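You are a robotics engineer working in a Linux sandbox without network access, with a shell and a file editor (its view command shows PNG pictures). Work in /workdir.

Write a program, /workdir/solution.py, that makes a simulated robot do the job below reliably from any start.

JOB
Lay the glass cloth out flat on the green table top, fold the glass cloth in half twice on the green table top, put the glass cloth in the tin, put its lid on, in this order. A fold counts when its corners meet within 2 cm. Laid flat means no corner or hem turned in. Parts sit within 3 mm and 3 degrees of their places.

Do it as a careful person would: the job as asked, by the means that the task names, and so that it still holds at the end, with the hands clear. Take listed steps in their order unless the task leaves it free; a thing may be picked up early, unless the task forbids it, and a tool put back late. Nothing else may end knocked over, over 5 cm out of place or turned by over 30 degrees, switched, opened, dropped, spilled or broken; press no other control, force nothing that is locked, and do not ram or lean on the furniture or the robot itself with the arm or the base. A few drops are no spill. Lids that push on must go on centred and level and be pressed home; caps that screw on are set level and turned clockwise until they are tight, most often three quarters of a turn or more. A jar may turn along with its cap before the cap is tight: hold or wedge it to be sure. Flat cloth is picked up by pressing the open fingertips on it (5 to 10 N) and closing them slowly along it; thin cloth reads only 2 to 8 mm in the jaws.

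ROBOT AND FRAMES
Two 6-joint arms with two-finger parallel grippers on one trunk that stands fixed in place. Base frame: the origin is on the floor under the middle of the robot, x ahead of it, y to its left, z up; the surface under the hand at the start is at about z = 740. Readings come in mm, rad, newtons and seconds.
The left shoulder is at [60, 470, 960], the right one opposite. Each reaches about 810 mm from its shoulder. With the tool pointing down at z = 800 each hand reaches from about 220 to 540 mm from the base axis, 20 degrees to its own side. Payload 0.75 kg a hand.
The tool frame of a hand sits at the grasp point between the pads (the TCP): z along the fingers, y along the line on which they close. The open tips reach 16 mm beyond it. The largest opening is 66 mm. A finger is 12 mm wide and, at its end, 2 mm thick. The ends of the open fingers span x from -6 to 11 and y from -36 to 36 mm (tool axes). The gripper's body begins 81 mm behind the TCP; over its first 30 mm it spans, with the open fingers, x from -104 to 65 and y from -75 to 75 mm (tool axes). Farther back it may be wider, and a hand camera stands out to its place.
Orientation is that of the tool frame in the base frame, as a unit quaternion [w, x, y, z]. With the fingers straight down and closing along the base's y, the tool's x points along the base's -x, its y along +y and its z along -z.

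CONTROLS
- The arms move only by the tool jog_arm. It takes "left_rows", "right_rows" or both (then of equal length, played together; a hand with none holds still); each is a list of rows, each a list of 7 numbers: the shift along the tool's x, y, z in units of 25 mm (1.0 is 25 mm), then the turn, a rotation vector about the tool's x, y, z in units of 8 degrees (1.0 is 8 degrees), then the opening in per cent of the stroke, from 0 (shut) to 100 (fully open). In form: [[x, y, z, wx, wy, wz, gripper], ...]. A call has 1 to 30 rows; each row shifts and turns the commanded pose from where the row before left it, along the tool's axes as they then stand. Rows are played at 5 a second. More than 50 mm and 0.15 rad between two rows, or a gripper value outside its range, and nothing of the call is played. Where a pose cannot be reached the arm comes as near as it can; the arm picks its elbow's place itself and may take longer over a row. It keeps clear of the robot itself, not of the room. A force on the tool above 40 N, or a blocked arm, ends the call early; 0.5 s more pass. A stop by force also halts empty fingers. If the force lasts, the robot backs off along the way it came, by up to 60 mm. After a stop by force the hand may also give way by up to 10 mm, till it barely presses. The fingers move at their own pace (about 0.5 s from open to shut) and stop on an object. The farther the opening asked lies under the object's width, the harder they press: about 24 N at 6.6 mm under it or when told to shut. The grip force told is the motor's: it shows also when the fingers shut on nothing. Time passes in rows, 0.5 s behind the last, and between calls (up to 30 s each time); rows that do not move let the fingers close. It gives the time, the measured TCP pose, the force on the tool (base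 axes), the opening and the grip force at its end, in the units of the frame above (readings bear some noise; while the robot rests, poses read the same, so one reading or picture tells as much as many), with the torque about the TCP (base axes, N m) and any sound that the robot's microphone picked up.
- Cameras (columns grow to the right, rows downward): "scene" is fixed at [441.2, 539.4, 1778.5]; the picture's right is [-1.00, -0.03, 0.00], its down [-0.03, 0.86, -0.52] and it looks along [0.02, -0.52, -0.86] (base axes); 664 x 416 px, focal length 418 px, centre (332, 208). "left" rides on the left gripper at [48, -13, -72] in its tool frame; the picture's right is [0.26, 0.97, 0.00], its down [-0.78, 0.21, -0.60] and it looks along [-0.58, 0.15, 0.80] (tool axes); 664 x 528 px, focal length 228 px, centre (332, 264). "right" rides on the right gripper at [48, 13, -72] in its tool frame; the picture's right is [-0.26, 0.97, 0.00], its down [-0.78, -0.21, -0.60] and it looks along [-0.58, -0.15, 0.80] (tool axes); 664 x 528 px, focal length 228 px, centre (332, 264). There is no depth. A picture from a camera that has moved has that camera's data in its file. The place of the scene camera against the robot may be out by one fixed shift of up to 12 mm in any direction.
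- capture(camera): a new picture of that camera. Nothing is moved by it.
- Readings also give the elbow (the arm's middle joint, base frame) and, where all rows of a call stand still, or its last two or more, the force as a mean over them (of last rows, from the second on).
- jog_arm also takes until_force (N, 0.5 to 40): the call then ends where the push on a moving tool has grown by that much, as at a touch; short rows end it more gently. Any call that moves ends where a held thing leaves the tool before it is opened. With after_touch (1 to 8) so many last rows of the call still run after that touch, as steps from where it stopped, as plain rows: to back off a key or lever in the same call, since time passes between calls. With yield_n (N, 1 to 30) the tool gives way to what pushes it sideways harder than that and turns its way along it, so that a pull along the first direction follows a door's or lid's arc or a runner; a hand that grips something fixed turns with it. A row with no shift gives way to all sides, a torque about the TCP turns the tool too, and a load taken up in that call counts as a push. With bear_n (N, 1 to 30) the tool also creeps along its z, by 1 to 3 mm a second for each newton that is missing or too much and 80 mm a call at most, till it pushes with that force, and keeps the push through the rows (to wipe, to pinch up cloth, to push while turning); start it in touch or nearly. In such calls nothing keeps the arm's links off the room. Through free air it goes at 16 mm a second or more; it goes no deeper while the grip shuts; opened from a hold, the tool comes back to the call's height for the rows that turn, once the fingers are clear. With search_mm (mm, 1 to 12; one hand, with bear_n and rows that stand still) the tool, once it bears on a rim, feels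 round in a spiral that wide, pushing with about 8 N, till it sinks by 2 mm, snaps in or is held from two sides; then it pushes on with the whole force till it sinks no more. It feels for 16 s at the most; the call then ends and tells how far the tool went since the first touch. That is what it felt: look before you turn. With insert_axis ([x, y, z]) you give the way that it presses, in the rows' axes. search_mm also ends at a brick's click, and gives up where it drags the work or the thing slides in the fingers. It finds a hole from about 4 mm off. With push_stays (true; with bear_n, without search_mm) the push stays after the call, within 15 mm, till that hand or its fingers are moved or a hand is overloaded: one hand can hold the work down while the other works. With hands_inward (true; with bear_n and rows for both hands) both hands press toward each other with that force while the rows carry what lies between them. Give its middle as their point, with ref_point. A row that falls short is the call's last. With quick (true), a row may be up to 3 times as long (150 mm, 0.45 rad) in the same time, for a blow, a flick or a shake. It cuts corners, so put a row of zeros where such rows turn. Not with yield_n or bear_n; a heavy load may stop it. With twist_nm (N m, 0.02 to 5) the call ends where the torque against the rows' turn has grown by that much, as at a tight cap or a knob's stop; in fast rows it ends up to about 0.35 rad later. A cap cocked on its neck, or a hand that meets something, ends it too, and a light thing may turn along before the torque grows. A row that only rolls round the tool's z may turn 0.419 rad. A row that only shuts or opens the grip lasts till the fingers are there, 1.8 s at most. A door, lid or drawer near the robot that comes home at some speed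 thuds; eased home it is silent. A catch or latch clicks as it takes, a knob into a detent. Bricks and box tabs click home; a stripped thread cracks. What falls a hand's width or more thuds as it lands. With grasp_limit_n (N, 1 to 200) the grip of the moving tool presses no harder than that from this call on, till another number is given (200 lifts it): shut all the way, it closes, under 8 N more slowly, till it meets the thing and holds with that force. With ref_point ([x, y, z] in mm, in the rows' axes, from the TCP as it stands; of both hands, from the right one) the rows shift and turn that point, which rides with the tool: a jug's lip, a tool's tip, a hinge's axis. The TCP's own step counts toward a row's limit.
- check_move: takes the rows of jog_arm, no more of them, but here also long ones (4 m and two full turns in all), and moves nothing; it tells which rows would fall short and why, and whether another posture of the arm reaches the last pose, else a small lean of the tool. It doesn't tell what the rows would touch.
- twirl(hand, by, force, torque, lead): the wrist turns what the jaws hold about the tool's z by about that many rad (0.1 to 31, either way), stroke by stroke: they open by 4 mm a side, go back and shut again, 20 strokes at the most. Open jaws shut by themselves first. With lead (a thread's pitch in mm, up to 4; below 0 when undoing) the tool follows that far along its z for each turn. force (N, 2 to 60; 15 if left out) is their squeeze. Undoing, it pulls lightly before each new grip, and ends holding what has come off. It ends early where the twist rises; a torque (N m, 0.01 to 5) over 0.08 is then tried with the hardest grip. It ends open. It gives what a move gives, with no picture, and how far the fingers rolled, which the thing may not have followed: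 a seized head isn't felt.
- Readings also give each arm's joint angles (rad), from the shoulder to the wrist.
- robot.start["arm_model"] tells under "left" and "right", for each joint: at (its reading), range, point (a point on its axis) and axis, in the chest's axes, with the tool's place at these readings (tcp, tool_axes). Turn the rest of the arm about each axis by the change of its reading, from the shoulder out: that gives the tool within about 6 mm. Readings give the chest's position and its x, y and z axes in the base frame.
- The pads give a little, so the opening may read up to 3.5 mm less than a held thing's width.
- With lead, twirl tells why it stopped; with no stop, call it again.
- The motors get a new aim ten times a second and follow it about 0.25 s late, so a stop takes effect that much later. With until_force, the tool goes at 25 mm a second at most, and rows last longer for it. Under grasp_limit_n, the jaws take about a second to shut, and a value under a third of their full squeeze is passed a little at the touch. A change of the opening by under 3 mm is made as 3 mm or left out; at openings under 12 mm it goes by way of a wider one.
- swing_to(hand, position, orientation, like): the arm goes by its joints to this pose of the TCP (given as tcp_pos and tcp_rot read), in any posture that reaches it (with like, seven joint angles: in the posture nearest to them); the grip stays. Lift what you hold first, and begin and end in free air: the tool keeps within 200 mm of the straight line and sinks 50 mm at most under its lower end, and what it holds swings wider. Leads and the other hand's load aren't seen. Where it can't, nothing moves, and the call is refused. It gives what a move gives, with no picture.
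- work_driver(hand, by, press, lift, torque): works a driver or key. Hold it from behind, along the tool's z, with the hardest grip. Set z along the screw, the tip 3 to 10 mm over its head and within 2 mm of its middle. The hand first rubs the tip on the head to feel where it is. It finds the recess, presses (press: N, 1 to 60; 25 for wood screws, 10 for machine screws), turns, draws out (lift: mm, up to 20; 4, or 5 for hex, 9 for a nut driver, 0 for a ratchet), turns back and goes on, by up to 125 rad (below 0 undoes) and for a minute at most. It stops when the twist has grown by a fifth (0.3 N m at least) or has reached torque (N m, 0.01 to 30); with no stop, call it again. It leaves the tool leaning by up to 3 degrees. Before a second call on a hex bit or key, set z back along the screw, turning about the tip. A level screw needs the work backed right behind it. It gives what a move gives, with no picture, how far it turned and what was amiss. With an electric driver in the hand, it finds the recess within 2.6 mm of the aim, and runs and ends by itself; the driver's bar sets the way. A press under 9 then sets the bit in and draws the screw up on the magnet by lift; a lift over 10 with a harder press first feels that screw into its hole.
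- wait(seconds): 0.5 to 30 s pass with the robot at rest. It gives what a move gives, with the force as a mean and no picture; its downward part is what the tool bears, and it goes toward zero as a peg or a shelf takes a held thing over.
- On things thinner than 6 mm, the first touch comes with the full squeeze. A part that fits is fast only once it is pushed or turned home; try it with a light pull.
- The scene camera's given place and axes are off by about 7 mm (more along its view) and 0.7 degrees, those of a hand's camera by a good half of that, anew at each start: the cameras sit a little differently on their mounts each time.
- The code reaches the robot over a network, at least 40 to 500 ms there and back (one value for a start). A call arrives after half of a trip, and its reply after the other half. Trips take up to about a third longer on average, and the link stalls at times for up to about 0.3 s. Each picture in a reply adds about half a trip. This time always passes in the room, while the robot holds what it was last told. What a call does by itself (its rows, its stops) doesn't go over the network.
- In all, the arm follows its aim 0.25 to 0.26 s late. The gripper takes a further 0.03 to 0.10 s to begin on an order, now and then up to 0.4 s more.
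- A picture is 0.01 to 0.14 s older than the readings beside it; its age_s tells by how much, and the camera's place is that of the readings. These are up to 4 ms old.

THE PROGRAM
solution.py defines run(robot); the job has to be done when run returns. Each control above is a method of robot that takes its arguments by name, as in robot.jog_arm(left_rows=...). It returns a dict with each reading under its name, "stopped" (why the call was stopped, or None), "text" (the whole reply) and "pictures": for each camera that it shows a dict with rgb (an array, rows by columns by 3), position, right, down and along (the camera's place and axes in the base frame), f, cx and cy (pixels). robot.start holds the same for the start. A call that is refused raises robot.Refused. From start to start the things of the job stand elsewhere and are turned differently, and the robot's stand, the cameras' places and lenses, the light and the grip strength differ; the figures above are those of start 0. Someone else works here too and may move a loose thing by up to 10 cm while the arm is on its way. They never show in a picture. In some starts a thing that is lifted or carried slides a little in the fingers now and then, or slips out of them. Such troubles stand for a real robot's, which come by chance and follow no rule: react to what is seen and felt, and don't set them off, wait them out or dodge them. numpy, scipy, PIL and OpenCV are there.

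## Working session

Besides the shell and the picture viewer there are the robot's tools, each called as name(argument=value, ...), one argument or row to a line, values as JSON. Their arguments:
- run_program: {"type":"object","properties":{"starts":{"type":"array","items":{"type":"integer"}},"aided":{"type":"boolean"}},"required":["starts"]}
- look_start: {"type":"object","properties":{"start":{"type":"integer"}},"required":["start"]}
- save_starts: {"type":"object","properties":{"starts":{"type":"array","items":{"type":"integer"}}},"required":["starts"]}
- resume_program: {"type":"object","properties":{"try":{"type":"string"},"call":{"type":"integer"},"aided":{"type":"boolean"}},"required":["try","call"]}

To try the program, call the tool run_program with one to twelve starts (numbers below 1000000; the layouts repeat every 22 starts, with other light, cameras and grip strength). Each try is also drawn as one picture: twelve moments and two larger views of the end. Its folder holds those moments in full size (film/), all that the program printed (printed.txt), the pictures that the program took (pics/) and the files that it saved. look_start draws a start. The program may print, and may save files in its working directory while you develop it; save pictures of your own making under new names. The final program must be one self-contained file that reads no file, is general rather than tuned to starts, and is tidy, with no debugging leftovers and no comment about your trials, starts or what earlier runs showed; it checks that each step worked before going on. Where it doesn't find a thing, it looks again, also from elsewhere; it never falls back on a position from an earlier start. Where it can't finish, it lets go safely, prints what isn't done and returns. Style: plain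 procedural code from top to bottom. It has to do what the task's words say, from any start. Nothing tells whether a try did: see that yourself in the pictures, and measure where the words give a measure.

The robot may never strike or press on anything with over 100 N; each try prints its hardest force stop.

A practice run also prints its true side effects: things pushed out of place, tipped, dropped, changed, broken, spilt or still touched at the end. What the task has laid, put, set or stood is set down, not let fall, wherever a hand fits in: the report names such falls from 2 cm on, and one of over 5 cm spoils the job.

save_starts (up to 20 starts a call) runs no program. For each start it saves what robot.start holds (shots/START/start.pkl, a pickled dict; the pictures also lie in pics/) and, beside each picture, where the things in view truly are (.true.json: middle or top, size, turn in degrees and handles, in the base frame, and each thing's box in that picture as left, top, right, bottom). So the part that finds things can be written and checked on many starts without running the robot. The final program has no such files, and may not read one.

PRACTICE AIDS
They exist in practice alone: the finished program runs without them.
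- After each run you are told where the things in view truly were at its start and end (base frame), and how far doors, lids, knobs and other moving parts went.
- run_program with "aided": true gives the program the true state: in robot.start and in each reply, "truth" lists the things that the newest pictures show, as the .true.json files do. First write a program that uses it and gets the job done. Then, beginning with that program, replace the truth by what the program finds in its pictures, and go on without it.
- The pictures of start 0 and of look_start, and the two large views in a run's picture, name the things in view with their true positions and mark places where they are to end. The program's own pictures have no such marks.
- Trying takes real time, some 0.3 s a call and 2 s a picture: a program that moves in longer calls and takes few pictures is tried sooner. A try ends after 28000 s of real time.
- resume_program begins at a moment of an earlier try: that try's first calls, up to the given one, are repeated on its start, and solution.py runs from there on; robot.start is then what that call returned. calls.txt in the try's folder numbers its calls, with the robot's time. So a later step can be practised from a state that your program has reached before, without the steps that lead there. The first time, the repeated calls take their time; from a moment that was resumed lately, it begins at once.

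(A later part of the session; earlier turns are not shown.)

```bash
cd /workdir; cat dev/parts/p6.py dev/parts/p9.py
```

```text
# ---------------------------------------------------------------- folding

FOLD_END = 320.0
LEAN = 35.0
APEX = 545.0


def middle_spots(view, corners):
    """The spots at which the hands take the cloth on the line that halves it.

    That line runs beside a stripe, on the side toward the end whose hem is red.
    """
    near_left, near_right, far_right, far_left = (corner["place"] for corner in corners)
    left, right = (near_left + far_left) / 2, (near_right + far_right) / 2
    along = unit(far_left + far_right - near_left - near_right)
    across = bearing(along) + 90
    ends = [(near_right + 0.25 * (near_left - near_right), 1), (far_right + 0.25 * (far_left - far_right), -1)]
    near, far = (redness(view, end + way * np.arange(-2.0, 16.0)[:, None] * along, across).sum() for end, way in ends)
    note("ends", near, far)  #D
    stripe = along if near > far else -along
    return {"left": spot_at(left, across + 180, [across + 180], "sheet", care=5.0, stripe=stripe),
            "right": spot_at(right, across, [across], "sheet", care=5.0, stripe=stripe)}


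def holding(centre, turn, span, z):
    """Tips for both hands holding a line of cloth, turned from crosswise by turn, z over the table."""
    return {hand: at(np.add(centre, SIDE[hand] * span / 2 * direction(turn + 90)), TABLE + z) for hand in HANDS}


def held_line():
    """The middle between the hands, how far their line is turned from crosswise, and its length."""
    left, right = (aim_of(hand)[0][:2] for hand in HANDS)
    return (left + right) / 2, bearing(left - right) - 90, hands_apart()


def fold_in_half(spots):
    """Lift the cloth by its middle line until its halves hang together, and drag it out toward the robot.

    The hems come down at a shallow angle, so that they trail. Returns whether the cloth was pinched.
    """
    if not take(spots):
        return False
    middle, lie, span = held_line()
    true_cloth("taken", True); note("grips", [grip_width(hand) for hand in HANDS], span)  #D
    drop, end = CLOTH / 2 - 8, np.array([FOLD_END, state["middle"]])
    start = end + [300, 0]
    held = carry([holding(middle, lie, span, z) for z in (40, 120, drop + 42)], 120, upright=False)
    stations = [holding(middle + share * (start - middle), (1 - share) * lie, span, drop + 42) for share in (0.5, 1)]
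    stations += [holding(end + share * (start - end), 0, span, z) for share, z in (
        (0.98, drop + 12), (0.7, drop - 9), (0.42, drop - 32), (0.18, 50), (0.07, 20), (0.02, 12), (0, 11))]
    if held and carry(stations, 140, upright=False, lean=LEAN):
        let_go(HANDS, opening=STROKE)
    else:
        set_down()
    return True


def turn_strip(view):
    """Turn the strip, pressing on both its halves, until it points at the robot.

    Returns where its centre goes, or None if the hands can't do it.
    """
    goal = np.array([458.0, max(0.0, beside_tin() + 130) + 0.3 * min(state["middle"], 0)])
    choices = []
    for reach in (100, 80):
        for spine in (-90, 90) if goal[1] < 60 else (90, -90):
            turn, far = wrapped(spine - state["spine"]), "right" if spine < 0 else "left"
            outward = direction(-turn)
            if abs(turn) < 120:
                choices.append(({far: view["centre"] + reach * outward, OTHER[far]: view["centre"] - 125 * outward}, turn))
    return goal if slide(choices, view["centre"], goal - view["centre"]) else None


def end_spots(corners):
    """The spots at which the hands take the strip's near end; the fingers close along the strip."""
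    near, far = (corners[0], corners[3]), (corners[1], corners[2])
    if near[0]["place"][0] > far[0]["place"][0]:
        near, far = far, near
    along = bearing(far[0]["place"] - near[0]["place"])
    joined, free = (corner_spot(corner, along, kind, care=5.0) for corner, kind in zip(near, ("joined", "free")))
    return dict(zip(HANDS, sorted((joined, free), key=lambda spot: -spot["place"][1])))


def lies_bare(hand, spot):
    """Whether the table shows where the corner of a spot lay, so that no layer was left behind."""
    shot = snap(hand)
    points = spot["place"] + np.mgrid[8:27:2, 6:31:2].reshape(2, -1).T @ spot["edges"]
    pixels = project(shot, np.c_[points, np.full(len(points), TABLE)])
    white, green = (map_coordinates(shot[key].astype(float), pixels.T[::-1], order=0).mean() for key in ("white", "green"))
    note("bare?", hand, white, green)  #D
    return white < green


def lift_end(spots):
    """Pinch the strip's end and lift it. Unless both layers come up, it is put back. Returns whether they do."""
    if not take(spots):
        return False
    middle, lie, span = held_line()
    ends("taken", spots)  #D
    held = carry([holding(middle + 35 * direction(lie), lie, span, 60)], 80, upright=False)
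    ends("lifted", spots)  #D
    if held and all(lies_bare(hand, spot) for hand, spot in spots.items() if spot["kind"] == "free"):
        return True
    carry([holding(middle - 8 * direction(lie), lie, span, 20)], 80, upright=False)
    let_go(HANDS, TABLE + 5, 34)
    return False


def lower_corners(near):
    """By hand, the corners of the strip's end that lies about there, or None if its layers have parted."""
    view = table_view([snap(camera) for camera in HANDS + ("scene",)], near, 190, 1.0, TABLE + 3)
    draw("lower", view)  #D
    if view["outline"] is None:
        return None
    outline = view["outline"]
    left, right = (np.argmax(outline @ direction(180 - 45 * SIDE[hand])) for hand in HANDS)
    end = np.roll(outline, -left, axis=0)[:(right - left) % len(outline) + 1]
    lie, width = bearing(end[0] - end[-1]) - 90, distance(end[0], end[-1])
    bend = np.ptp(end @ direction(lie))
    note("lower", end[0], end[-1], lie, width, bend)  #D
    if abs(width - CLOTH / 2) > 25 or bend > 22:
        return None
    return {hand: {"place": place, "inward": lie - 45 * SIDE[hand]} for hand, place in zip(HANDS, end[[0, -1]])}


def over_corners(corners, spots, span, ahead, z):
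    """Tips that hold the strip's end ahead of where its corners meet those given, z over the table."""
    across = unit(corners["left"]["place"] - corners["right"]["place"])
    free = next(hand for hand in HANDS if spots[hand]["kind"] == "free")
    spot, lie = spots[free], bearing(across) - 90
    middle = corners[free]["place"] - SIDE[free] * (spot["inset"] + 2 + span / 2) * across
    return holding(middle + (ahead + (spot["opening"] + spot["margin"]) / 2 - 2) * direction(lie), lie, span, z)


def fold_again(spots):
    """Hang the lifted strip by its end, drag half of it onto the table and lay the held end on the other one.

    The table's edge wipes open what is turned under. Returns whether the ends were laid on each other.
    """
    (x, y), _, span = held_line()
    edge = state["top"][0, 0]
    way = [(x + 65, 210), (x + 95, 365), (edge - 36, 365), (edge - 36, 250), (edge + 110, 205), (APEX, 140)]
    held = carry([holding([x, y], 0, span, z) for x, z in way], 170, upright=False)
    ends("out", spots)  #D
    corners = held and lower_corners(np.array([APEX - 200, y]))
    if not corners or not carry([over_corners(corners, spots, span, ahead, z) for ahead, z in (
            (170, 150), (105, 138), (48, 98))], 100, upright=False):
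        set_down()
        return False
    move({hand: (None, None, None) for hand in HANDS}, rest=1)
    ends("near", spots)  #D
    for hand in HANDS:
        corners[hand] = spot_below(hand, corner_spot(corners[hand], 0)) or corners[hand]
    carry([over_corners(corners, spots, span, ahead, z) for ahead, z in ((14, 55), (4, 28))], 70, upright=False)
    move({hand: (None, None, None) for hand in HANDS}, rest=1)
    goals = over_corners(corners, spots, span, 0, 12)
    trail = np.mean([aim_of(hand)[0] - pose_of(hand)[0] for hand in HANDS], axis=0) * [1, 1, 0]
    move({hand: (goals[hand] + trail, None, None) for hand in HANDS}, speed=50, rest=1)
    ends("laid", spots); note("AIM", trail, [pose_of(hand)[0] - goals[hand] for hand in HANDS])  #D
    set_grip(HANDS, spots["left"]["opening"] - 12)
    ends("opened", spots)  #D
    draw_up(HANDS)
    ends("up", spots)  #D
    return True


def folded_corners(view):
    """The corners of the folded cloth, beginning with those of its spine, or None if its layers are astray.

    It is a rectangle of the right size only if its layers lie on each other.
    """
    if state["folds"] == 1:
        _, (length, width), angle = cv2.minAreaRect(view["outline"].astype(np.float32))
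        state["spine"] += wrapped(angle + 90 * (length > width) - state["spine"], 180)
    corners = rectangle(view, state["spine"] + 180)
    note("folded?", corners and [np.array([c[k] for c in corners]) for k in ("side", "missing", "bend")])  #D
    if corners and all(-32 < corner["side"] - side < 22 and corner["missing"] < 24
                       for corner, side in zip(corners, (CLOTH / state["folds"], CLOTH / 2) * 2)):
        state["spine"] = bearing(corners[0]["place"] - corners[1]["place"]) + 90
        return corners
    return None

# ---------------------------------------------------------------- the job

STEPS = ("laying the cloth flat", "folding it twice", "putting it in the tin", "putting the lid on")
ROUNDS = 24


def begin(robot):
    start = robot.start
    state.clear()
    state.update({"robot": robot, "readings": start, "sightings": [], "table colour": {}, "adrift": set(),
                  "pinched": {}, "failed": [], "misses": 0, "hung": 0, "pulls": 0, "lays": 0, "done": 0,
                  "folds": 0, "spine": 0.0,
                  "offsets": {camera: np.zeros(6) for camera in ("scene",) + HANDS},
                  "mount": {hand: np.zeros(3) for hand in HANDS},
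                  "mounts seen": {hand: [] for hand in HANDS}})
    state["shoulder"] = {hand: np.add(start["chest position"], start["arm_model"][hand]["point"][1])
                         for hand in HANDS}
    state["aim"] = {hand: read_pose(hand) for hand in HANDS}
    state["opening"] = {hand: 100.0 for hand in HANDS}
    for hand in HANDS:
        prepare(hand, start["pictures"][hand])


def lay_fold_and_stow():
    """Look at the cloth and do what comes next for it, until it lies folded in the tin."""
    generator = np.random.default_rng(0)
    centre, spreads, leeway, tries = None, 0, 0, 0
    for _ in range(ROUNDS):
        view = survey(centre)
        note("ROUND", state["folds"], spreads, "area", view["area"] / CLOTH ** 2); draw("round", view); pairs("NOW"); dump_state("r%d" % _); out_of_time()  #D
        folded = state["folds"] and folded_corners(view)
        flat = lies_flat(view, leeway) and middle_spots(view, rectangle(view, 0))
        if folded and state["folds"] == 2:
            state["done"] = 2
            measure_tin(state["tin"])
            facing, centre = runway()
            turn = wrapped(facing + 180 - state["spine"])
            if distance(view["centre"], centre) > 30 or abs(turn) > 12:
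                slide(either_hand(view["centre"], turn), view["centre"], centre - view["centre"])
            elif draw_into_tin(spine_spot(folded)) and lies_in_tin():
                return
        elif folded and tries < 4:
            spots, centre, tries = end_spots(folded), view["centre"], tries + 1
            if abs(wrapped(state["spine"] - 90, 180)) > 20 or not plan_pinch(spots):
                centre = turn_strip(view)
            elif lift_end(spots) and fold_again(spots):
                centre = np.array([APEX - 170, centre[1]])
                state.update(folds=2, spine=0.0)
        elif flat and plan_pinch(flat):
            centre, state["done"], tries = view["centre"], 1, 0
            if fold_in_half(flat):
                centre = np.array([FOLD_END + CLOTH / 4, state["middle"]])
                state.update(folds=1, spine=180.0)
        else:
            leeway = min(leeway + 4 * lies_flat(view, 12), 10)
            centre = spread(view, lambda: generator.normal(0, 0.7 * spreads))
            spreads, state["done"] = min(spreads + 1, 6), 0
    raise Unfinished("the cloth does not come to lie as it should")


def let_go_safely():
    """Lower what the hands still hold until it rests, and open them."""
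    for hand in HANDS:
        if state["opening"][hand] == 0:
            rest = KNOB_TOP - 22 if holds_knob(hand) else TABLE + 10
            move({hand: (at(aim_of(hand)[0], rest), None, None)}, speed=100, until_force=20)
            set_grip([hand], STROKE)
            move({hand: (aim_of(hand)[0] + 80 * UP, None, None)})


def run(robot):
    begin(robot)
    try:
        make_room()
        lay_fold_and_stow()
        state["done"] = 3
        put_lid_on()
    except (Unfinished, robot.Refused) as trouble:
        print("Not done: %s (%s)." % (", ".join(STEPS[state["done"]:]), trouble))
        note("UNFINISHED", trouble)  #D
        let_go_safely()
    park(HANDS)
    pairs("FINAL"); true_thing("tin"); true_thing("tin lid")  #D
```

```bash
cd /workdir; cat dev/dbg.py; echo ------; cat dev/x22.py; echo -----; cat dev/t9.py
```

```text
# ---- debugging only
import pickle as _pk, time as _tm, os as _os
_D={'caps':[],'t0':_tm.time(),'truth':{},'log':None}
def _fmt(x):
    if isinstance(x,np.ndarray): return '['+' '.join(_fmt(v) for v in x)+']'
    if isinstance(x,(float,np.floating)): return '%.1f'%x if abs(x)>=3 else '%.2f'%x
    if isinstance(x,(list,tuple)): return '('+' '.join(_fmt(v) for v in x)+')'
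    if isinstance(x,dict): return ' '.join('%s=%s'%(k,_fmt(v)) for k,v in x.items())
    return str(x)
def note(*a):
    if _D['log'] is None: _D['log']=open(_os.environ.get('DLOG','log.txt'),'a')
    _D['log'].write('%5.1f '%state.get('readings',{}).get('time',0)+' '.join(_fmt(x) for x in a)+'\n'); _D['log'].flush()
def posture(R):
    h,r,t=Rotation.from_matrix(R@np.diag([-1.,1,-1])).as_euler('ZXY',degrees=True); return 'hd %.0f tl %.0f ro %.0f'%(h,-t,r)
def trace(hands):
    r=state['readings']; _D['calls']=_D.get('calls',0)+1
    for h in hands:
        p,R=pose_of(h); a=aim_of(h)[0]
        note('  .',h[0],p,'lag',p-a,posture(R),'F',np.array(r[h+'_force']),'g',r[h+'_grip_width'],'w%.0f'%(_tm.time()-_D['t0']))
def record(camera,reply):
    for t in reply.get('truth') or []:
        if 'centre' in t: _D['truth'][t['name']]=t
    _D['caps'].append(dict(cam=camera,truth=reply.get('truth'),read={k:v for k,v in state['readings'].items() if k not in('pictures','text','truth','arm_model')},pic={k:v for k,v in reply['pictures'][camera].items() if k!='rgb'},
       cal=dict(offsets={k:v.copy() for k,v in state['offsets'].items()},mount=dict(state['mount']),tin=state.get('tin'),top=state.get('top'))))
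    _pk.dump(_D['caps'],open('caps.pkl','wb'))
def true_cloth(tag,fresh=False):
    if fresh: record('scene',state['robot'].capture(camera='scene'))
    c=_D['truth'].get('glass cloth')
    if c: note('TRUE',tag,'open',c['lies_open'],'top',c['top_z'],np.array(c['own_corners']).astype(int).tolist())
    return c and np.array(c['own_corners'])
def true_thing(name):
    t=_D['truth'].get(name)
    if t: note('TRUE',name,t['centre'],t['yaw'],'tilt',t['tilt'])
def draw(tag,view,marks=(),lines=()):
    im=view['rgb'].copy(); im[~view['known']]//=2
    def px(p): return tuple(int(round(v)) for v in ((np.array(p[:2])-view['origin'])/view['cell']))
    if view.get('outline') is not None:
        for p in view['outline']: 
            u=px(p)
            if 0<=u[1]<im.shape[0] and 0<=u[0]<im.shape[1]: im[u[1],u[0]]=(255,255,0)
    for m in marks: cv2.circle(im,px(m),3,(255,0,255),1)
    for a,b in lines: cv2.line(im,px(a),px(b),(0,0,255),1)
    c=_D['truth'].get('glass cloth')
    im=cv2.resize(im,(330,330),interpolation=cv2.INTER_AREA if im.shape[0]>330 else cv2.INTER_LINEAR); k=330/view['rgb'].shape[0]
    im=np.ascontiguousarray(im.transpose(1,0,2)[::-1,::-1])
    if c:
        for i,p in enumerate(c['own_corners']):
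            u=px(p); u=(int(330-u[1]*k),int(330-u[0]*k)); cv2.drawMarker(im,u,(0,0,0),cv2.MARKER_CROSS,7); cv2.putText(im,str(i),(u[0]+3,u[1]-3),0,.4,(0,0,0))
    _D['n']=_D.get('n',0)+1
    cv2.imwrite('%s%03d_%s.png'%(_os.environ.get('DPRE','d'),_D['n'],tag),im[...,::-1])
def dump_state(tag):
    d={k:v for k,v in state.items() if k not in('robot','sightings','readings','pressed')}
    d['sightings']=[dict(s,views=[({k:v for k,v in sh.items() if k not in('rgb','smooth','green','blue','white','red')},e) for sh,e in s['views']]) for s in state['sightings']]
    _pk.dump(d,open('state_%s.pkl'%tag,'wb')); note('STATE',tag)
def start_no():
    return int(_os.getcwd().split('start')[-1].split('_')[0])
def resume(robot,path):
    state.clear(); state.update(_pk.load(open(path,'rb'))); state.update(robot=robot,readings=robot.start,adrift=set(HANDS)); state['pinched']={}
    if not state.get('sightings'): state['sightings']=[]; globals()['calibrate']=lambda:None
    state['aim']={h:read_pose(h) for h in HANDS}
    state['opening']={h:(0. if grip_width(h)<14 else min(100.,grip_width(h)/.65)) for h in HANDS}
def variant(name):
    for k in range(999):
        try: _os.makedirs('/workdir/cnt/%s_%d'%(name,k)); note('VARIANT',k); return k
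        except FileExistsError: pass
def closeup(tag,hand,place,half=70):
    draw(tag,table_view([snap(hand)],np.array(place[:2],float),half,0.5))
def pairs(tag):
    c=true_cloth(tag,True); d=sorted(round(float(np.linalg.norm(c[i]-c[j]))) for i in range(4) for j in range(i))
    note('PAIRS',tag,d[:2] if d[2]>100 and d[1]<100 else d)
_D['limit']=1e9
def out_of_time():
    if state['readings']['time']>_D['limit']: raise Unfinished('debug time limit')
def ends(tag,spots):
    hand=next(h for h in HANDS if spots[h]['kind']=='free'); c=true_cloth(tag,True)
    if tag=='taken': _D['near']=list(np.argsort(distance(c[:,:2],spots[hand]['place']))[:2])
    near=_D['near']; far=[i for i in range(4) if i not in near]; tip=pose_of(hand)[0]; m=[1,SIDE[hand],1]
    note('ENDS',tag,*[((c[i]-tip)*m).round().astype(int).tolist() for i in near],'hp %.0f lp %.0f'%(distance(*c[near]),distance(*c[far])),'low',*[((c[i]-tip)*m).round().astype(int).tolist() for i in far],'max %.0f'%max(distance(a,b) for a in c for b in c),'tip',tip.round().astype(int).tolist(),'g',[grip_width(h) for h in (hand,OTHER[hand])])
    if tag in('taken','lifted','laid','opened'): [snap(h) for h in HANDS]
------
_run,_fc=run,folded_corners
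_G={'n':0}
def folded_corners(view):
    r=_fc(view); c=true_cloth('chk'); k=2 if state['folds']==1 else 3
    d=sorted(float(np.linalg.norm((c[i]-c[j])[:k])) for i in range(4) for j in range(i))
    worst=d[1] if state['folds']==1 else d[5]; note('JUDGE',state['folds'],bool(r),worst)
    if worst>(19 if state['folds']==1 else 25): return None
    if not r:
        r=rectangle(view,state['spine']+180)
        if r: state['spine']=bearing(r[0]['place']-r[1]['place'])+90
    return r
def ends(tag,near,hand):
    c=true_cloth(tag,True); far=[i for i in range(4) if i not in near]
    tip=pose_of(hand)[0]; m=[1,SIDE[hand],1]
    note('ENDS',tag,(c[near[0]]-tip)*m,(c[near[1]]-tip)*m,'hp',distance(*c[near]),'lp',distance(*c[far]),'low',c[far[0]],c[far[1]],'g',[grip_width(h) for h in (hand,OTHER[hand])])
    return c,distance(*c[far])
def fold_again(spots):
    mode,rel=_G['plan'][_G['n']%len(_G['plan'])]; _G['n']+=1
    oh=max(spots,key=lambda h:spots[h]['inset']); spots={h:spots[h] for h in HANDS}
    c=true_cloth('before',True); near=list(np.argsort(c[:,0])[:2]); E=lambda t:ends(t,near,oh); E('before')
    note('TRIAL',mode,rel,oh)
    if not take(spots): return False
    middle,lie,span=held_line(); E('taken'); [snap(h) for h in HANDS]
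    held=carry([holding(middle+15*direction(lie),lie,span,70)],80,upright=False)
    E('lifted'); [snap(h) for h in HANDS]
    edge,y=state['top'][0,0],middle[1]
    if mode=='S':
        way=[(middle[0]+100,210),(middle[0]+130,365)]
        for k in range(2):
            held=held and carry([holding([x,y],0,span,z) for x,z in way+[(edge-36,365),(edge-36,250),(edge+110,205),(520,150)]],170,upright=False)
            _,low=E('out'); seen=held and lower_end(np.array([310.,y]))
            if not held or low<16: break
            way=[(420,250),(330,365)]
        apex,sgn,bey=np.array([520.,y]),1,15; state['g']=0.
    else:
        held=held and carry([holding([x,y],0,span,z) for x,z in ((310,120),(300,160))],120,upright=False)
        E('out'); seen=held and lower_end(np.array([520.,y]),-1)
        apex,sgn,bey=np.array([300.,y]),-1,4; state['g']=180.
    if not seen: set_down(); return True
    end,lie=seen; end=end+sgn*bey*direction(lie)-2.5*SIDE[oh]*direction(lie+90)
    st=[holding(end+s*(apex-end),(1-s)*lie,span,z) for s,z in ((.75,150),(.5,125),(.25,80),(.1,45),(.02,26))]
    carry(st,100,upright=False); move({h:(None,None,None) for h in HANDS},rest=2); E('near')
    goal=holding(end,lie,span,17); miss=np.mean([st[-1][h]-pose_of(h)[0] for h in HANDS],axis=0)*[1,1,0]
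    move({h:(goal[h]+miss,None,None) for h in HANDS},speed=50,rest=2)
    pairs('LAID'); E('laid'); note('AIM',end,lie,span,miss,[pose_of(h)[0]-goal[h] for h in HANDS]); [snap(h) for h in HANDS]
    tips={h:aim_of(h)[0] for h in HANDS}; out=at(-sgn*direction(lie),0)
    move({h:(at(tips[h],TABLE+11),None,None) for h in HANDS},speed=60); set_grip(HANDS,32)
    pairs('OPENED'); E('opened')
    if rel=='sweep':
        move({h:(at(tips[h]+40*out,TABLE+15),None,None) for h in HANDS},speed=60); draw_up(HANDS); pairs('SWEPT'); E('swept')
    else:
        move({h:(at(tips[h],TABLE+60),None,None) for h in HANDS},speed=100); pairs('UP'); E('up'); [snap(h) for h in HANDS]
        draw_up(HANDS)
    return True
PLANS=[('S','up'),('G','up'),('S','up'),('G','sweep')]
STARTS=[0,1,2,3,4,5,7,9,10,13,6,16]
def run(robot):
    k=STARTS.index(start_no()); _D['limit']=520; _G['plan']=[PLANS[k%4],PLANS[(k+1)%4]]
    _run(robot)
-----
import sys,os,time; sys.path.insert(0,'/workdir/dev')
import fake, sol as S, numpy as np
from fake import *
op,ol,oc=S.pinch,S.let_go,S.carry
V=os.environ.get('V')
def pin(spots,axes):
    f.held=4.5; op(spots,axes); f.report('pinch')
def lg(h,*a,**k):
    f.report('end'); ol(h,*a,**k)
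def ca(st,sp,**k):
    p,c=S.plan_carry(st,**k); r=oc(st,sp,**k)
    if V:
        for w in zip(*p.values()): print('      ',' | '.join(show(*x[:2]) for x in w))
    if c/len(st)>110 or f.bad or f.mingap<15: f.report('c %.0f'%(c/len(st)))
    return r
S.pinch,S.let_go,S.carry=pin,lg,ca; S.measure_tin=lambda *a:None; S.pairs=S.draw=S.dump_state=S.true_thing=S.closeup=lambda *a:None
S.note=lambda *a:print(*a) if a[0] in('lay','slide','TRIAL') else None
S.to_middle_line=lambda *a:np.zeros(2); S.table_view=lambda *a:None; S.redness=lambda *a:np.zeros(3)
def R(c,a,l,w):
    v=rect(-l/2,l/2,-w/2,w/2); v['outline']=v['outline']@S.about_z(a)[:2,:2].T+c; v['centre']=np.array(c); return v
def prep(y0):
    global f
    f=setup(y0); S.state.update(failed=[],hung=0,pulls=0,done=0,lays=0,misses=0,folds=0,spine=0.); S.state['pinched']={}; print('==',y0)
    S.find=lambda s,k,n=None,l=0:(n,); S.state['top'][0,0]=210
    S.true_cloth=lambda *a:np.array([[0,0,900],[0,0,900],[1,0,0],[1,0,0.]])
    S.lower_end=lambda near,way=1:(near+[-10,5],3.)
    S.state['lid']=np.array([590.,y0+370,0]); return f
if __name__=='__main__':
  for y0 in [int(a) for a in sys.argv[1:]] or (-135,-85,-35,65,165):
    prep(y0); m=S.state['middle']
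    S.fold_in_half(S.middle_spots(None,S.rectangle(R([427,m],0,350,350),0))); S.park(S.HANDS)
    S.state.update(folds=1,spine=180.); v=R([400,m],0,175,350); print(bool(S._fc(v)),S.state['spine'])
    c=S.turn_strip(v); f.report('slid'); print(S.state['spine'],c)
    for plan in (('S','up'),('G','sweep')):
        S._G['plan']=[plan]; S.park(S.HANDS)
        S.fold_again(S.end_spots(S._fc(R(c,0,350,175)))); f.report('done')
    for sp,dx in ((0.,-65),(180.,0)):
        S.park(S.HANDS); S.state.update(folds=2,spine=sp); v=R(c+[dx,0],0,175,175); p=S._fc(v); fa,ce=S.runway(); S.slide(S.either_hand(v['centre'],S.wrapped(fa+180-sp)),v['centre'],ce-v['centre']); f.report('padslid')
```

```bash
cd /workdir; cat dev/parts/p3.py dev/parts/p7.py
```

```text
# ---------------------------------------------------------------- seeing the cloth

def table_view(shots, centre, half, cell, z=TABLE + 2):
    """A plan of the table about centre, each cell from the picture that sees it best.

    It holds the cloth's outline in steps of 1 mm, counter-clockwise, for each point
    of it whether bare table is seen beside it, and how red the cloth is in each cell.
    """
    steps = np.arange(-half, half + cell / 2, cell)
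    grid = np.dstack(np.meshgrid(centre[0] + steps, centre[1] + steps, [z]))
    best, share, red = np.zeros((3,) + grid.shape[:2])
    picture = np.zeros(grid.shape, np.uint8)  #D
    for shot in shots:
        pixels = (project(shot, grid) - 0.5).astype(np.float32)
        tinware = cv2.morphologyEx(shot["blue"].astype(np.uint8), cv2.MORPH_OPEN, np.ones((7, 7)))
        masks = shot["white"], shot["green"] | (tinware > 0)
        known = cv2.morphologyEx((masks[0] | masks[1]).astype(np.uint8), cv2.MORPH_OPEN, np.ones((3, 3)))
        white, green = (cv2.remap((mask * known).astype(np.float32), pixels, None, cv2.INTER_LINEAR)
                        for mask in masks)
        ray = camera_pose(shot)[0] - grid
        merit = (white + green > 0.8) * ray[..., 2] ** 2 / np.linalg.norm(ray, axis=2) ** 3
        picture[(merit > best) | (best == 0)] = cv2.remap(shot["rgb"], pixels, None, cv2.INTER_LINEAR)[(merit > best) | (best == 0)]  #D
        share = np.where(merit > best, white / (white + green + 1e-6), share)
        red = np.where(merit > best, cv2.remap(shot["red"], pixels, None, cv2.INTER_LINEAR), red)
        best = np.maximum(best, merit)
    on_top = np.all((grid[..., :2] > state["top"][0] + 4) & (grid[..., :2] < state["top"][1] + 3), axis=2)
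    view = {"origin": grid[0, 0, :2], "cell": cell, "known": (best > 0) & on_top, "outline": None}
    view["rgb"] = picture  #D
    cloth = (view["known"] & (share > 0.5)).astype(np.uint8)
    bare = (view["known"] & (share <= 0.5)).astype(np.uint8)
    view["cloth"], view["red"] = cloth.astype(float), cloth * red
    size = 2 * int(1 + 4 / cell) + 1
    cloth = cv2.morphologyEx(cloth, cv2.MORPH_CLOSE, np.ones((size, size))) & (1 - bare)
    blobs = outlines(cloth)
    if not blobs or cv2.contourArea(blobs[0]) * cell ** 2 < 400:
        return view
    ring = blobs[0][::-1]
    seen = cv2.dilate(bare, np.ones((size + 4, size + 4)))[ring[:, 1], ring[:, 0]]
    ring = gaussian_filter1d(view["origin"] + cell * ring, 0.8, axis=0, mode="wrap")
    arc = np.r_[0, np.cumsum(np.linalg.norm(np.diff(ring, axis=0), axis=1))]
    even = np.arange(0.0, arc[-1])
    view["outline"] = np.c_[np.interp(even, arc, ring[:, 0]), np.interp(even, arc, ring[:, 1])]
    view["seen"] = np.interp(even, arc, seen) > 0.5
    moments = cv2.moments(view["outline"].astype(np.float32))
    view["area"] = moments["m00"]
    view["centre"] = np.array([moments["m10"], moments["m01"]]) / moments["m00"]
    return view


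def opening_angles(outline, span):
    """The inner angle at each point of an outline, between the points span mm either side."""
    ahead = np.roll(outline, -span, axis=0) - outline
    behind = np.roll(outline, span, axis=0) - outline
    angles = (bearing(behind.T) - bearing(ahead.T)) % 360
    return angles, bearing(ahead.T) + angles / 2


def corners_of(view, widest=150):
    """The pointed places of the cloth's outline."""
    outline = view["outline"]
    if outline is None:
        return []
    fine, _ = opening_angles(outline, 14)
    middle, inward = opening_angles(outline, 30)
    coarse, _ = opening_angles(outline, 60)
    pointed = (fine + middle) / 2
    corners = []
    for index in np.argsort(pointed):
        if pointed[index] > widest:
            break
        around = np.arange(index - 22, index + 23) % len(outline)
        if pointed[index] <= pointed[around].min() and view["seen"][around[10:-10]].mean() > 0.8:
            corners.append({"place": outline[index], "inward": inward[index], "index": index,
                            "angles": np.array([fine[index], middle[index], coarse[index]])})
    return corners


def redness(view, starts, inward):
    """How red the cloth is, on average, along a line from each of the starts toward that bearing."""
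    points = starts[:, None] + np.arange(6.0, 56.0)[:, None] * direction(inward)
    cells = ((points - view["origin"]) / view["cell"]).T[::-1]
    red, cloth = (map_coordinates(view[key], cells, order=1).sum(axis=0) for key in ("red", "cloth"))
    return red / np.maximum(cloth, 20)


def rectangle(view, angle):
    """The corners of a rectangle of cloth whose far side lies toward about that bearing.

    They are the near left, near right, far right and far left one, each where two sides
    would meet. A corner tells how far the cloth falls short of it and how bent the side after it is.
    """
    outline = view["outline"]
    angle += wrapped(cv2.minAreaRect(outline.astype(np.float32))[2] - angle, 90)
    ends = [np.argmax(outline @ direction(angle + turn)) for turn in (135, 225, 315, 45)]
    lines, bends = [], []
    for first, last in zip(ends, np.roll(ends, -1)):
        side = np.roll(outline, -first, axis=0)[:(last - first) % len(outline)]
        if len(side) < 60:
            return None
        side = side[len(side) // 7:-(len(side) // 7)]
        normal = np.linalg.svd(side - side.mean(axis=0), full_matrices=False)[2][1]
        lines.append(np.r_[normal, side.mean(axis=0) @ normal])
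        bends.append(np.abs(side @ normal - lines[-1][2]).max())
    meeting = np.stack([np.roll(lines, 1, axis=0), lines], axis=1)
    if np.abs(np.linalg.det(meeting[..., :2])).min() < 0.7:
        return None
    places = np.linalg.solve(meeting[..., :2], meeting[..., 2:])[..., 0]
    ahead = np.roll(places, -1, axis=0) - places
    inward = unit(ahead) - np.roll(unit(ahead), 1, axis=0)
    return [{"place": place, "inward": bearing(way), "side": np.linalg.norm(side), "bend": bend,
             "missing": -cv2.pointPolygonTest(outline.astype(np.float32), place.tolist(), True)}
            for place, way, side, bend in zip(places, inward, ahead, bends)]

# ---------------------------------------------------------------- into the tin

TIN_FLOOR = 744.0


def runway():
    """The bearing in which the tin's left wall faces, and where before it the folded cloth is to wait."""
    facing = 90 + wrapped(state["tin"][2], 90)
    return facing, state["tin"][:2] + (TIN_HALF + 72 + CLOTH / 4) * direction(facing)


def spine_spot(corners):
    """The spot in the middle of the folded cloth's spine; the fingers close across it."""
    near_left, near_right = (corner["place"] for corner in corners[:2])
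    inward = bearing(near_left - near_right) - 90
    return dict(spot_at((near_left + near_right) / 2, inward, [inward], "pad", care=3.0), heading=inward + 90)


def draw_into_tin(spot):
    """Draw the folded cloth by its spine over the tin's wall, so that its layers stay on each other.

    Returns whether it was pinched.
    """
    park(["left"])
    if not take({"right": spot}):
        return False
    pairs("PADTAKEN"); note("grips", grip_width("right")); snap("right")  #D
    tin, facing = state["tin"], runway()[0]
    end = CLOTH / 4 - 12
    stations = [{"right": at(tin[:2] + ahead * direction(facing), z)} for ahead, z in (
        (TIN_HALF + 78, TABLE + 38), (TIN_HALF + 30, TIN_RIM + 32), (TIN_HALF - 20, TIN_RIM + 30),
        (30, TIN_RIM + 8), (-30, TIN_FLOOR + 28), (10 - end, TIN_FLOOR + 16), (-end, TIN_FLOOR + 12))]
    carry(stations, 90, upright=False)
    pairs("INTIN"); note("grips", grip_width("right"))  #D
    let_go(["right"], TIN_FLOOR + 6, 26)
    return True


def lies_in_tin():
    """Look into the tin and draw in what hangs over its rim. Returns whether the cloth is in it."""
    for _ in range(4):
        measure_tin(state["tin"])
        tin = state["tin"]
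        view = table_view([snap("right")], tin, 230, 1.0, TIN_RIM)
        draw("tin", view); pairs("TIN")  #D
        if view["outline"] is None or square_distance(view["centre"], tin) > TIN_HALF:
            return False
        off_centre = square_distance(view["outline"], tin)
        note("in tin", off_centre.max(), view["area"] / CLOTH ** 2)  #D
        if off_centre.max() < TIN_HALF - 2:
            return True
        outward = unit(view["outline"][off_centre > TIN_HALF - 3].mean(axis=0) - tin[:2])
        pull = min(off_centre.max() - TIN_HALF + 30, 70)
        slide(either_hand(tin[:2] + pull / 2 * outward), tin[:2], -pull * outward, TIN_FLOOR)
    raise Unfinished("the cloth hangs over the tin's rim")


# ---------------------------------------------------------------- putting the lid on

SEATED = 41.0


def seen_from_above(kind, near, lift=0.0, tin=None):
    """The place (x, y, yaw) and lift of the tin or lid as the right hand's camera alone has them, or None.

    A tin (place, lift) under the lid may show beside it.
    """
    shot = snap("right")
    edge = blue_blobs(shot)[1]
    edge = edge[square_distance(on_plane(shot, edge, lift + (TIN_RIM if kind == "tin" else LID_PLATE)), near) < 135]
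    true_thing("tin"); true_thing("tin lid")  #D
    if len(edge) < 100:
        return None
    off_tin = hull_distance(project(shot, solid("tin", *tin)), edge) if tin else np.inf

    def misfits(values):
        off = hull_distance(project(shot, solid(kind, values, values[3])), edge)
        return np.r_[np.minimum(off, off_tin), (values[3] - lift) / 2]

    fit = least_squares(misfits, np.r_[near, lift], loss="soft_l1", f_scale=0.5)
    note("above", kind, fit.x, np.percentile(np.abs(fit.fun), [50, 75, 90]), len(edge))  #D
    return (fit.x[:3], fit.x[3]) if np.percentile(np.abs(fit.fun), 75) < 1.5 else None


def meeting_place():
    """Where the lid lies within reach of both hands."""
    return np.array([345.0, max(0.0, beside_tin() + LID_HALF + 22), 0.0])


def put_lid_back():
    """Take the lid that the right hand holds off the tin and set it down on the table."""
    high = KNOB_TOP + SEATED + 22
    follow({"right": [(at(aim_of("right")[0], high), None, None), (at(meeting_place(), high), None, None),
                      (at(meeting_place(), KNOB_TOP - 16), None, None)]}, speed=100)
    let_go_of_knob()


def let_go_of_knob():
    set_grip(["right"], 50)
    move({"right": (aim_of("right")[0] + 80 * UP, None, STROKE)}, speed=150)


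def hand_lid_over():
    """Put the lid on the table where the right hand gets at it. Returns its place."""
    for _ in range(5):
        park(HANDS)
        lid = locate("lid")
        if distance(lid[:2], state["tin"][:2]) < 190:
            take_knob("right", state["tin"], SEATED + 5, meeting_place())
            put_lid_back()
        elif distance(lid[:2], meeting_place()[:2]) > 40 and lid[1] > meeting_place()[1] - 40:
            shift_lid("left", lid, [meeting_place()])
        else:
            return lid
    raise Unfinished("the lid cannot be brought to the tin")


def set_lid_on(lid, goal):
    """Carry the lid low to the tin and set it down on it at goal. Returns whether it got there."""
    lid = take_knob("right", lid)
    lid = (seen_from_above("lid", lid) or [lid])[0]
    start, turn = pose_of("right")[0], about_z(wrapped(goal[2] - lid[2], 90))
    tip, axes = at(goal, SEATED) + turn @ (start - at(lid, 0)), turn @ aim_of("right")[1]
    gap = square_distance(solid("lid", lid)[:, :2], goal).min() - TIN_HALF - 35
    beside = start + max(gap, 0) * at(unit(goal[:2] - lid[:2]), 0)
    follow({"right": [(start + 30 * UP, None, None), (beside + 30 * UP, None, None)]}, speed=150)
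    if holds_knob("right"):
        follow({"right": [(at(beside, tip[2] + 40), None, None), (tip + 40 * UP, axes, None)]}, speed=150)
        come_down("right", tip + 16 * UP, axes, tolerance=1.5)
        move({"right": (aim_of("right")[0] - 11 * UP, None, None)}, speed=40, rest=2)
        note("lowered", pose_of("right")[0] - tip, upward_force("right"))  #D
    arrived = holds_knob("right")
    let_go_of_knob()
    return arrived


def nudge_lid(lid, shift):
    """Shift the lid on the tin by closing the fingers round where its knob should be."""
    heading = azimuth("right", lid) + wrapped(bearing(shift) + 90 - azimuth("right", lid), 180)
    axes, z = tool_axes(heading), KNOB_TOP + SEATED - 13
    travel({"right": (at(lid, z + 75), axes, STROKE)})
    come_down("right", at(lid, z), axes, tolerance=6.0)
    lid = (seen_from_above("lid", lid, SEATED) or [lid])[0]
    come_down("right", at(lid[:2] + shift, z), axes, tolerance=1.0)
    set_grip(["right"], KNOB_WIDTH + 14)
    set_grip(["right"], KNOB_WIDTH - 2)
    seen_from_above("lid", lid, SEATED); note("nudged", lid, shift, pose_of("right")[0], grip_width("right"))  #D
    let_go_of_knob()


def put_lid_on():
    """Put the lid on the tin and nudge it until it has sunk in where the tin stands.

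    Both are measured from one and the same pose. A lid that lies level but far off
    is hooked over the tin's wall; it is set on anew, with an allowance for the miss.
    """
    def look(kind, *where):
        follow({"right": [(lookout + [0, 20, -40], about_z(6) @ axes, STROKE), (lookout, axes, None)]}, rest=2)
        return seen_from_above(kind, *where) or (None, None)

    allowance = np.zeros(3)
    for _ in range(5):
        lid = hand_lid_over()
        measure_tin(state["tin"])
        lookout, axes = at(state["tin"], TIN_RIM + 190), tool_axes(heading_of(knob_axes("right", lid)))
        tin, rim = look("tin", state["tin"])
        if tin is None or not set_lid_on(lid, tin + allowance):
            continue
        for nudges in range(6):
            lid, lift = look("lid", tin, rim + SEATED, (tin, rim))
            note("LID", lid is not None and (lid - tin, lift - rim))  #D
            if lid is None:
                break
            off, sunk = distance(lid[:2], tin[:2]), lift < rim + SEATED + 1.8
            if sunk and off < 2.0 and abs(lid[2] - tin[2]) < 2:
                return
            if nudges == 0 and off < 14:
                allowance += 0.7 * (tin - lid)
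            if off > (5.5 if sunk else 12) or abs(lid[2] - tin[2]) > 2:
                break
            nudge_lid(lid, max(off, 0 if sunk else 2.5) * unit(tin[:2] - lid[:2]))
    raise Unfinished("the lid does not sit square on the tin")
```

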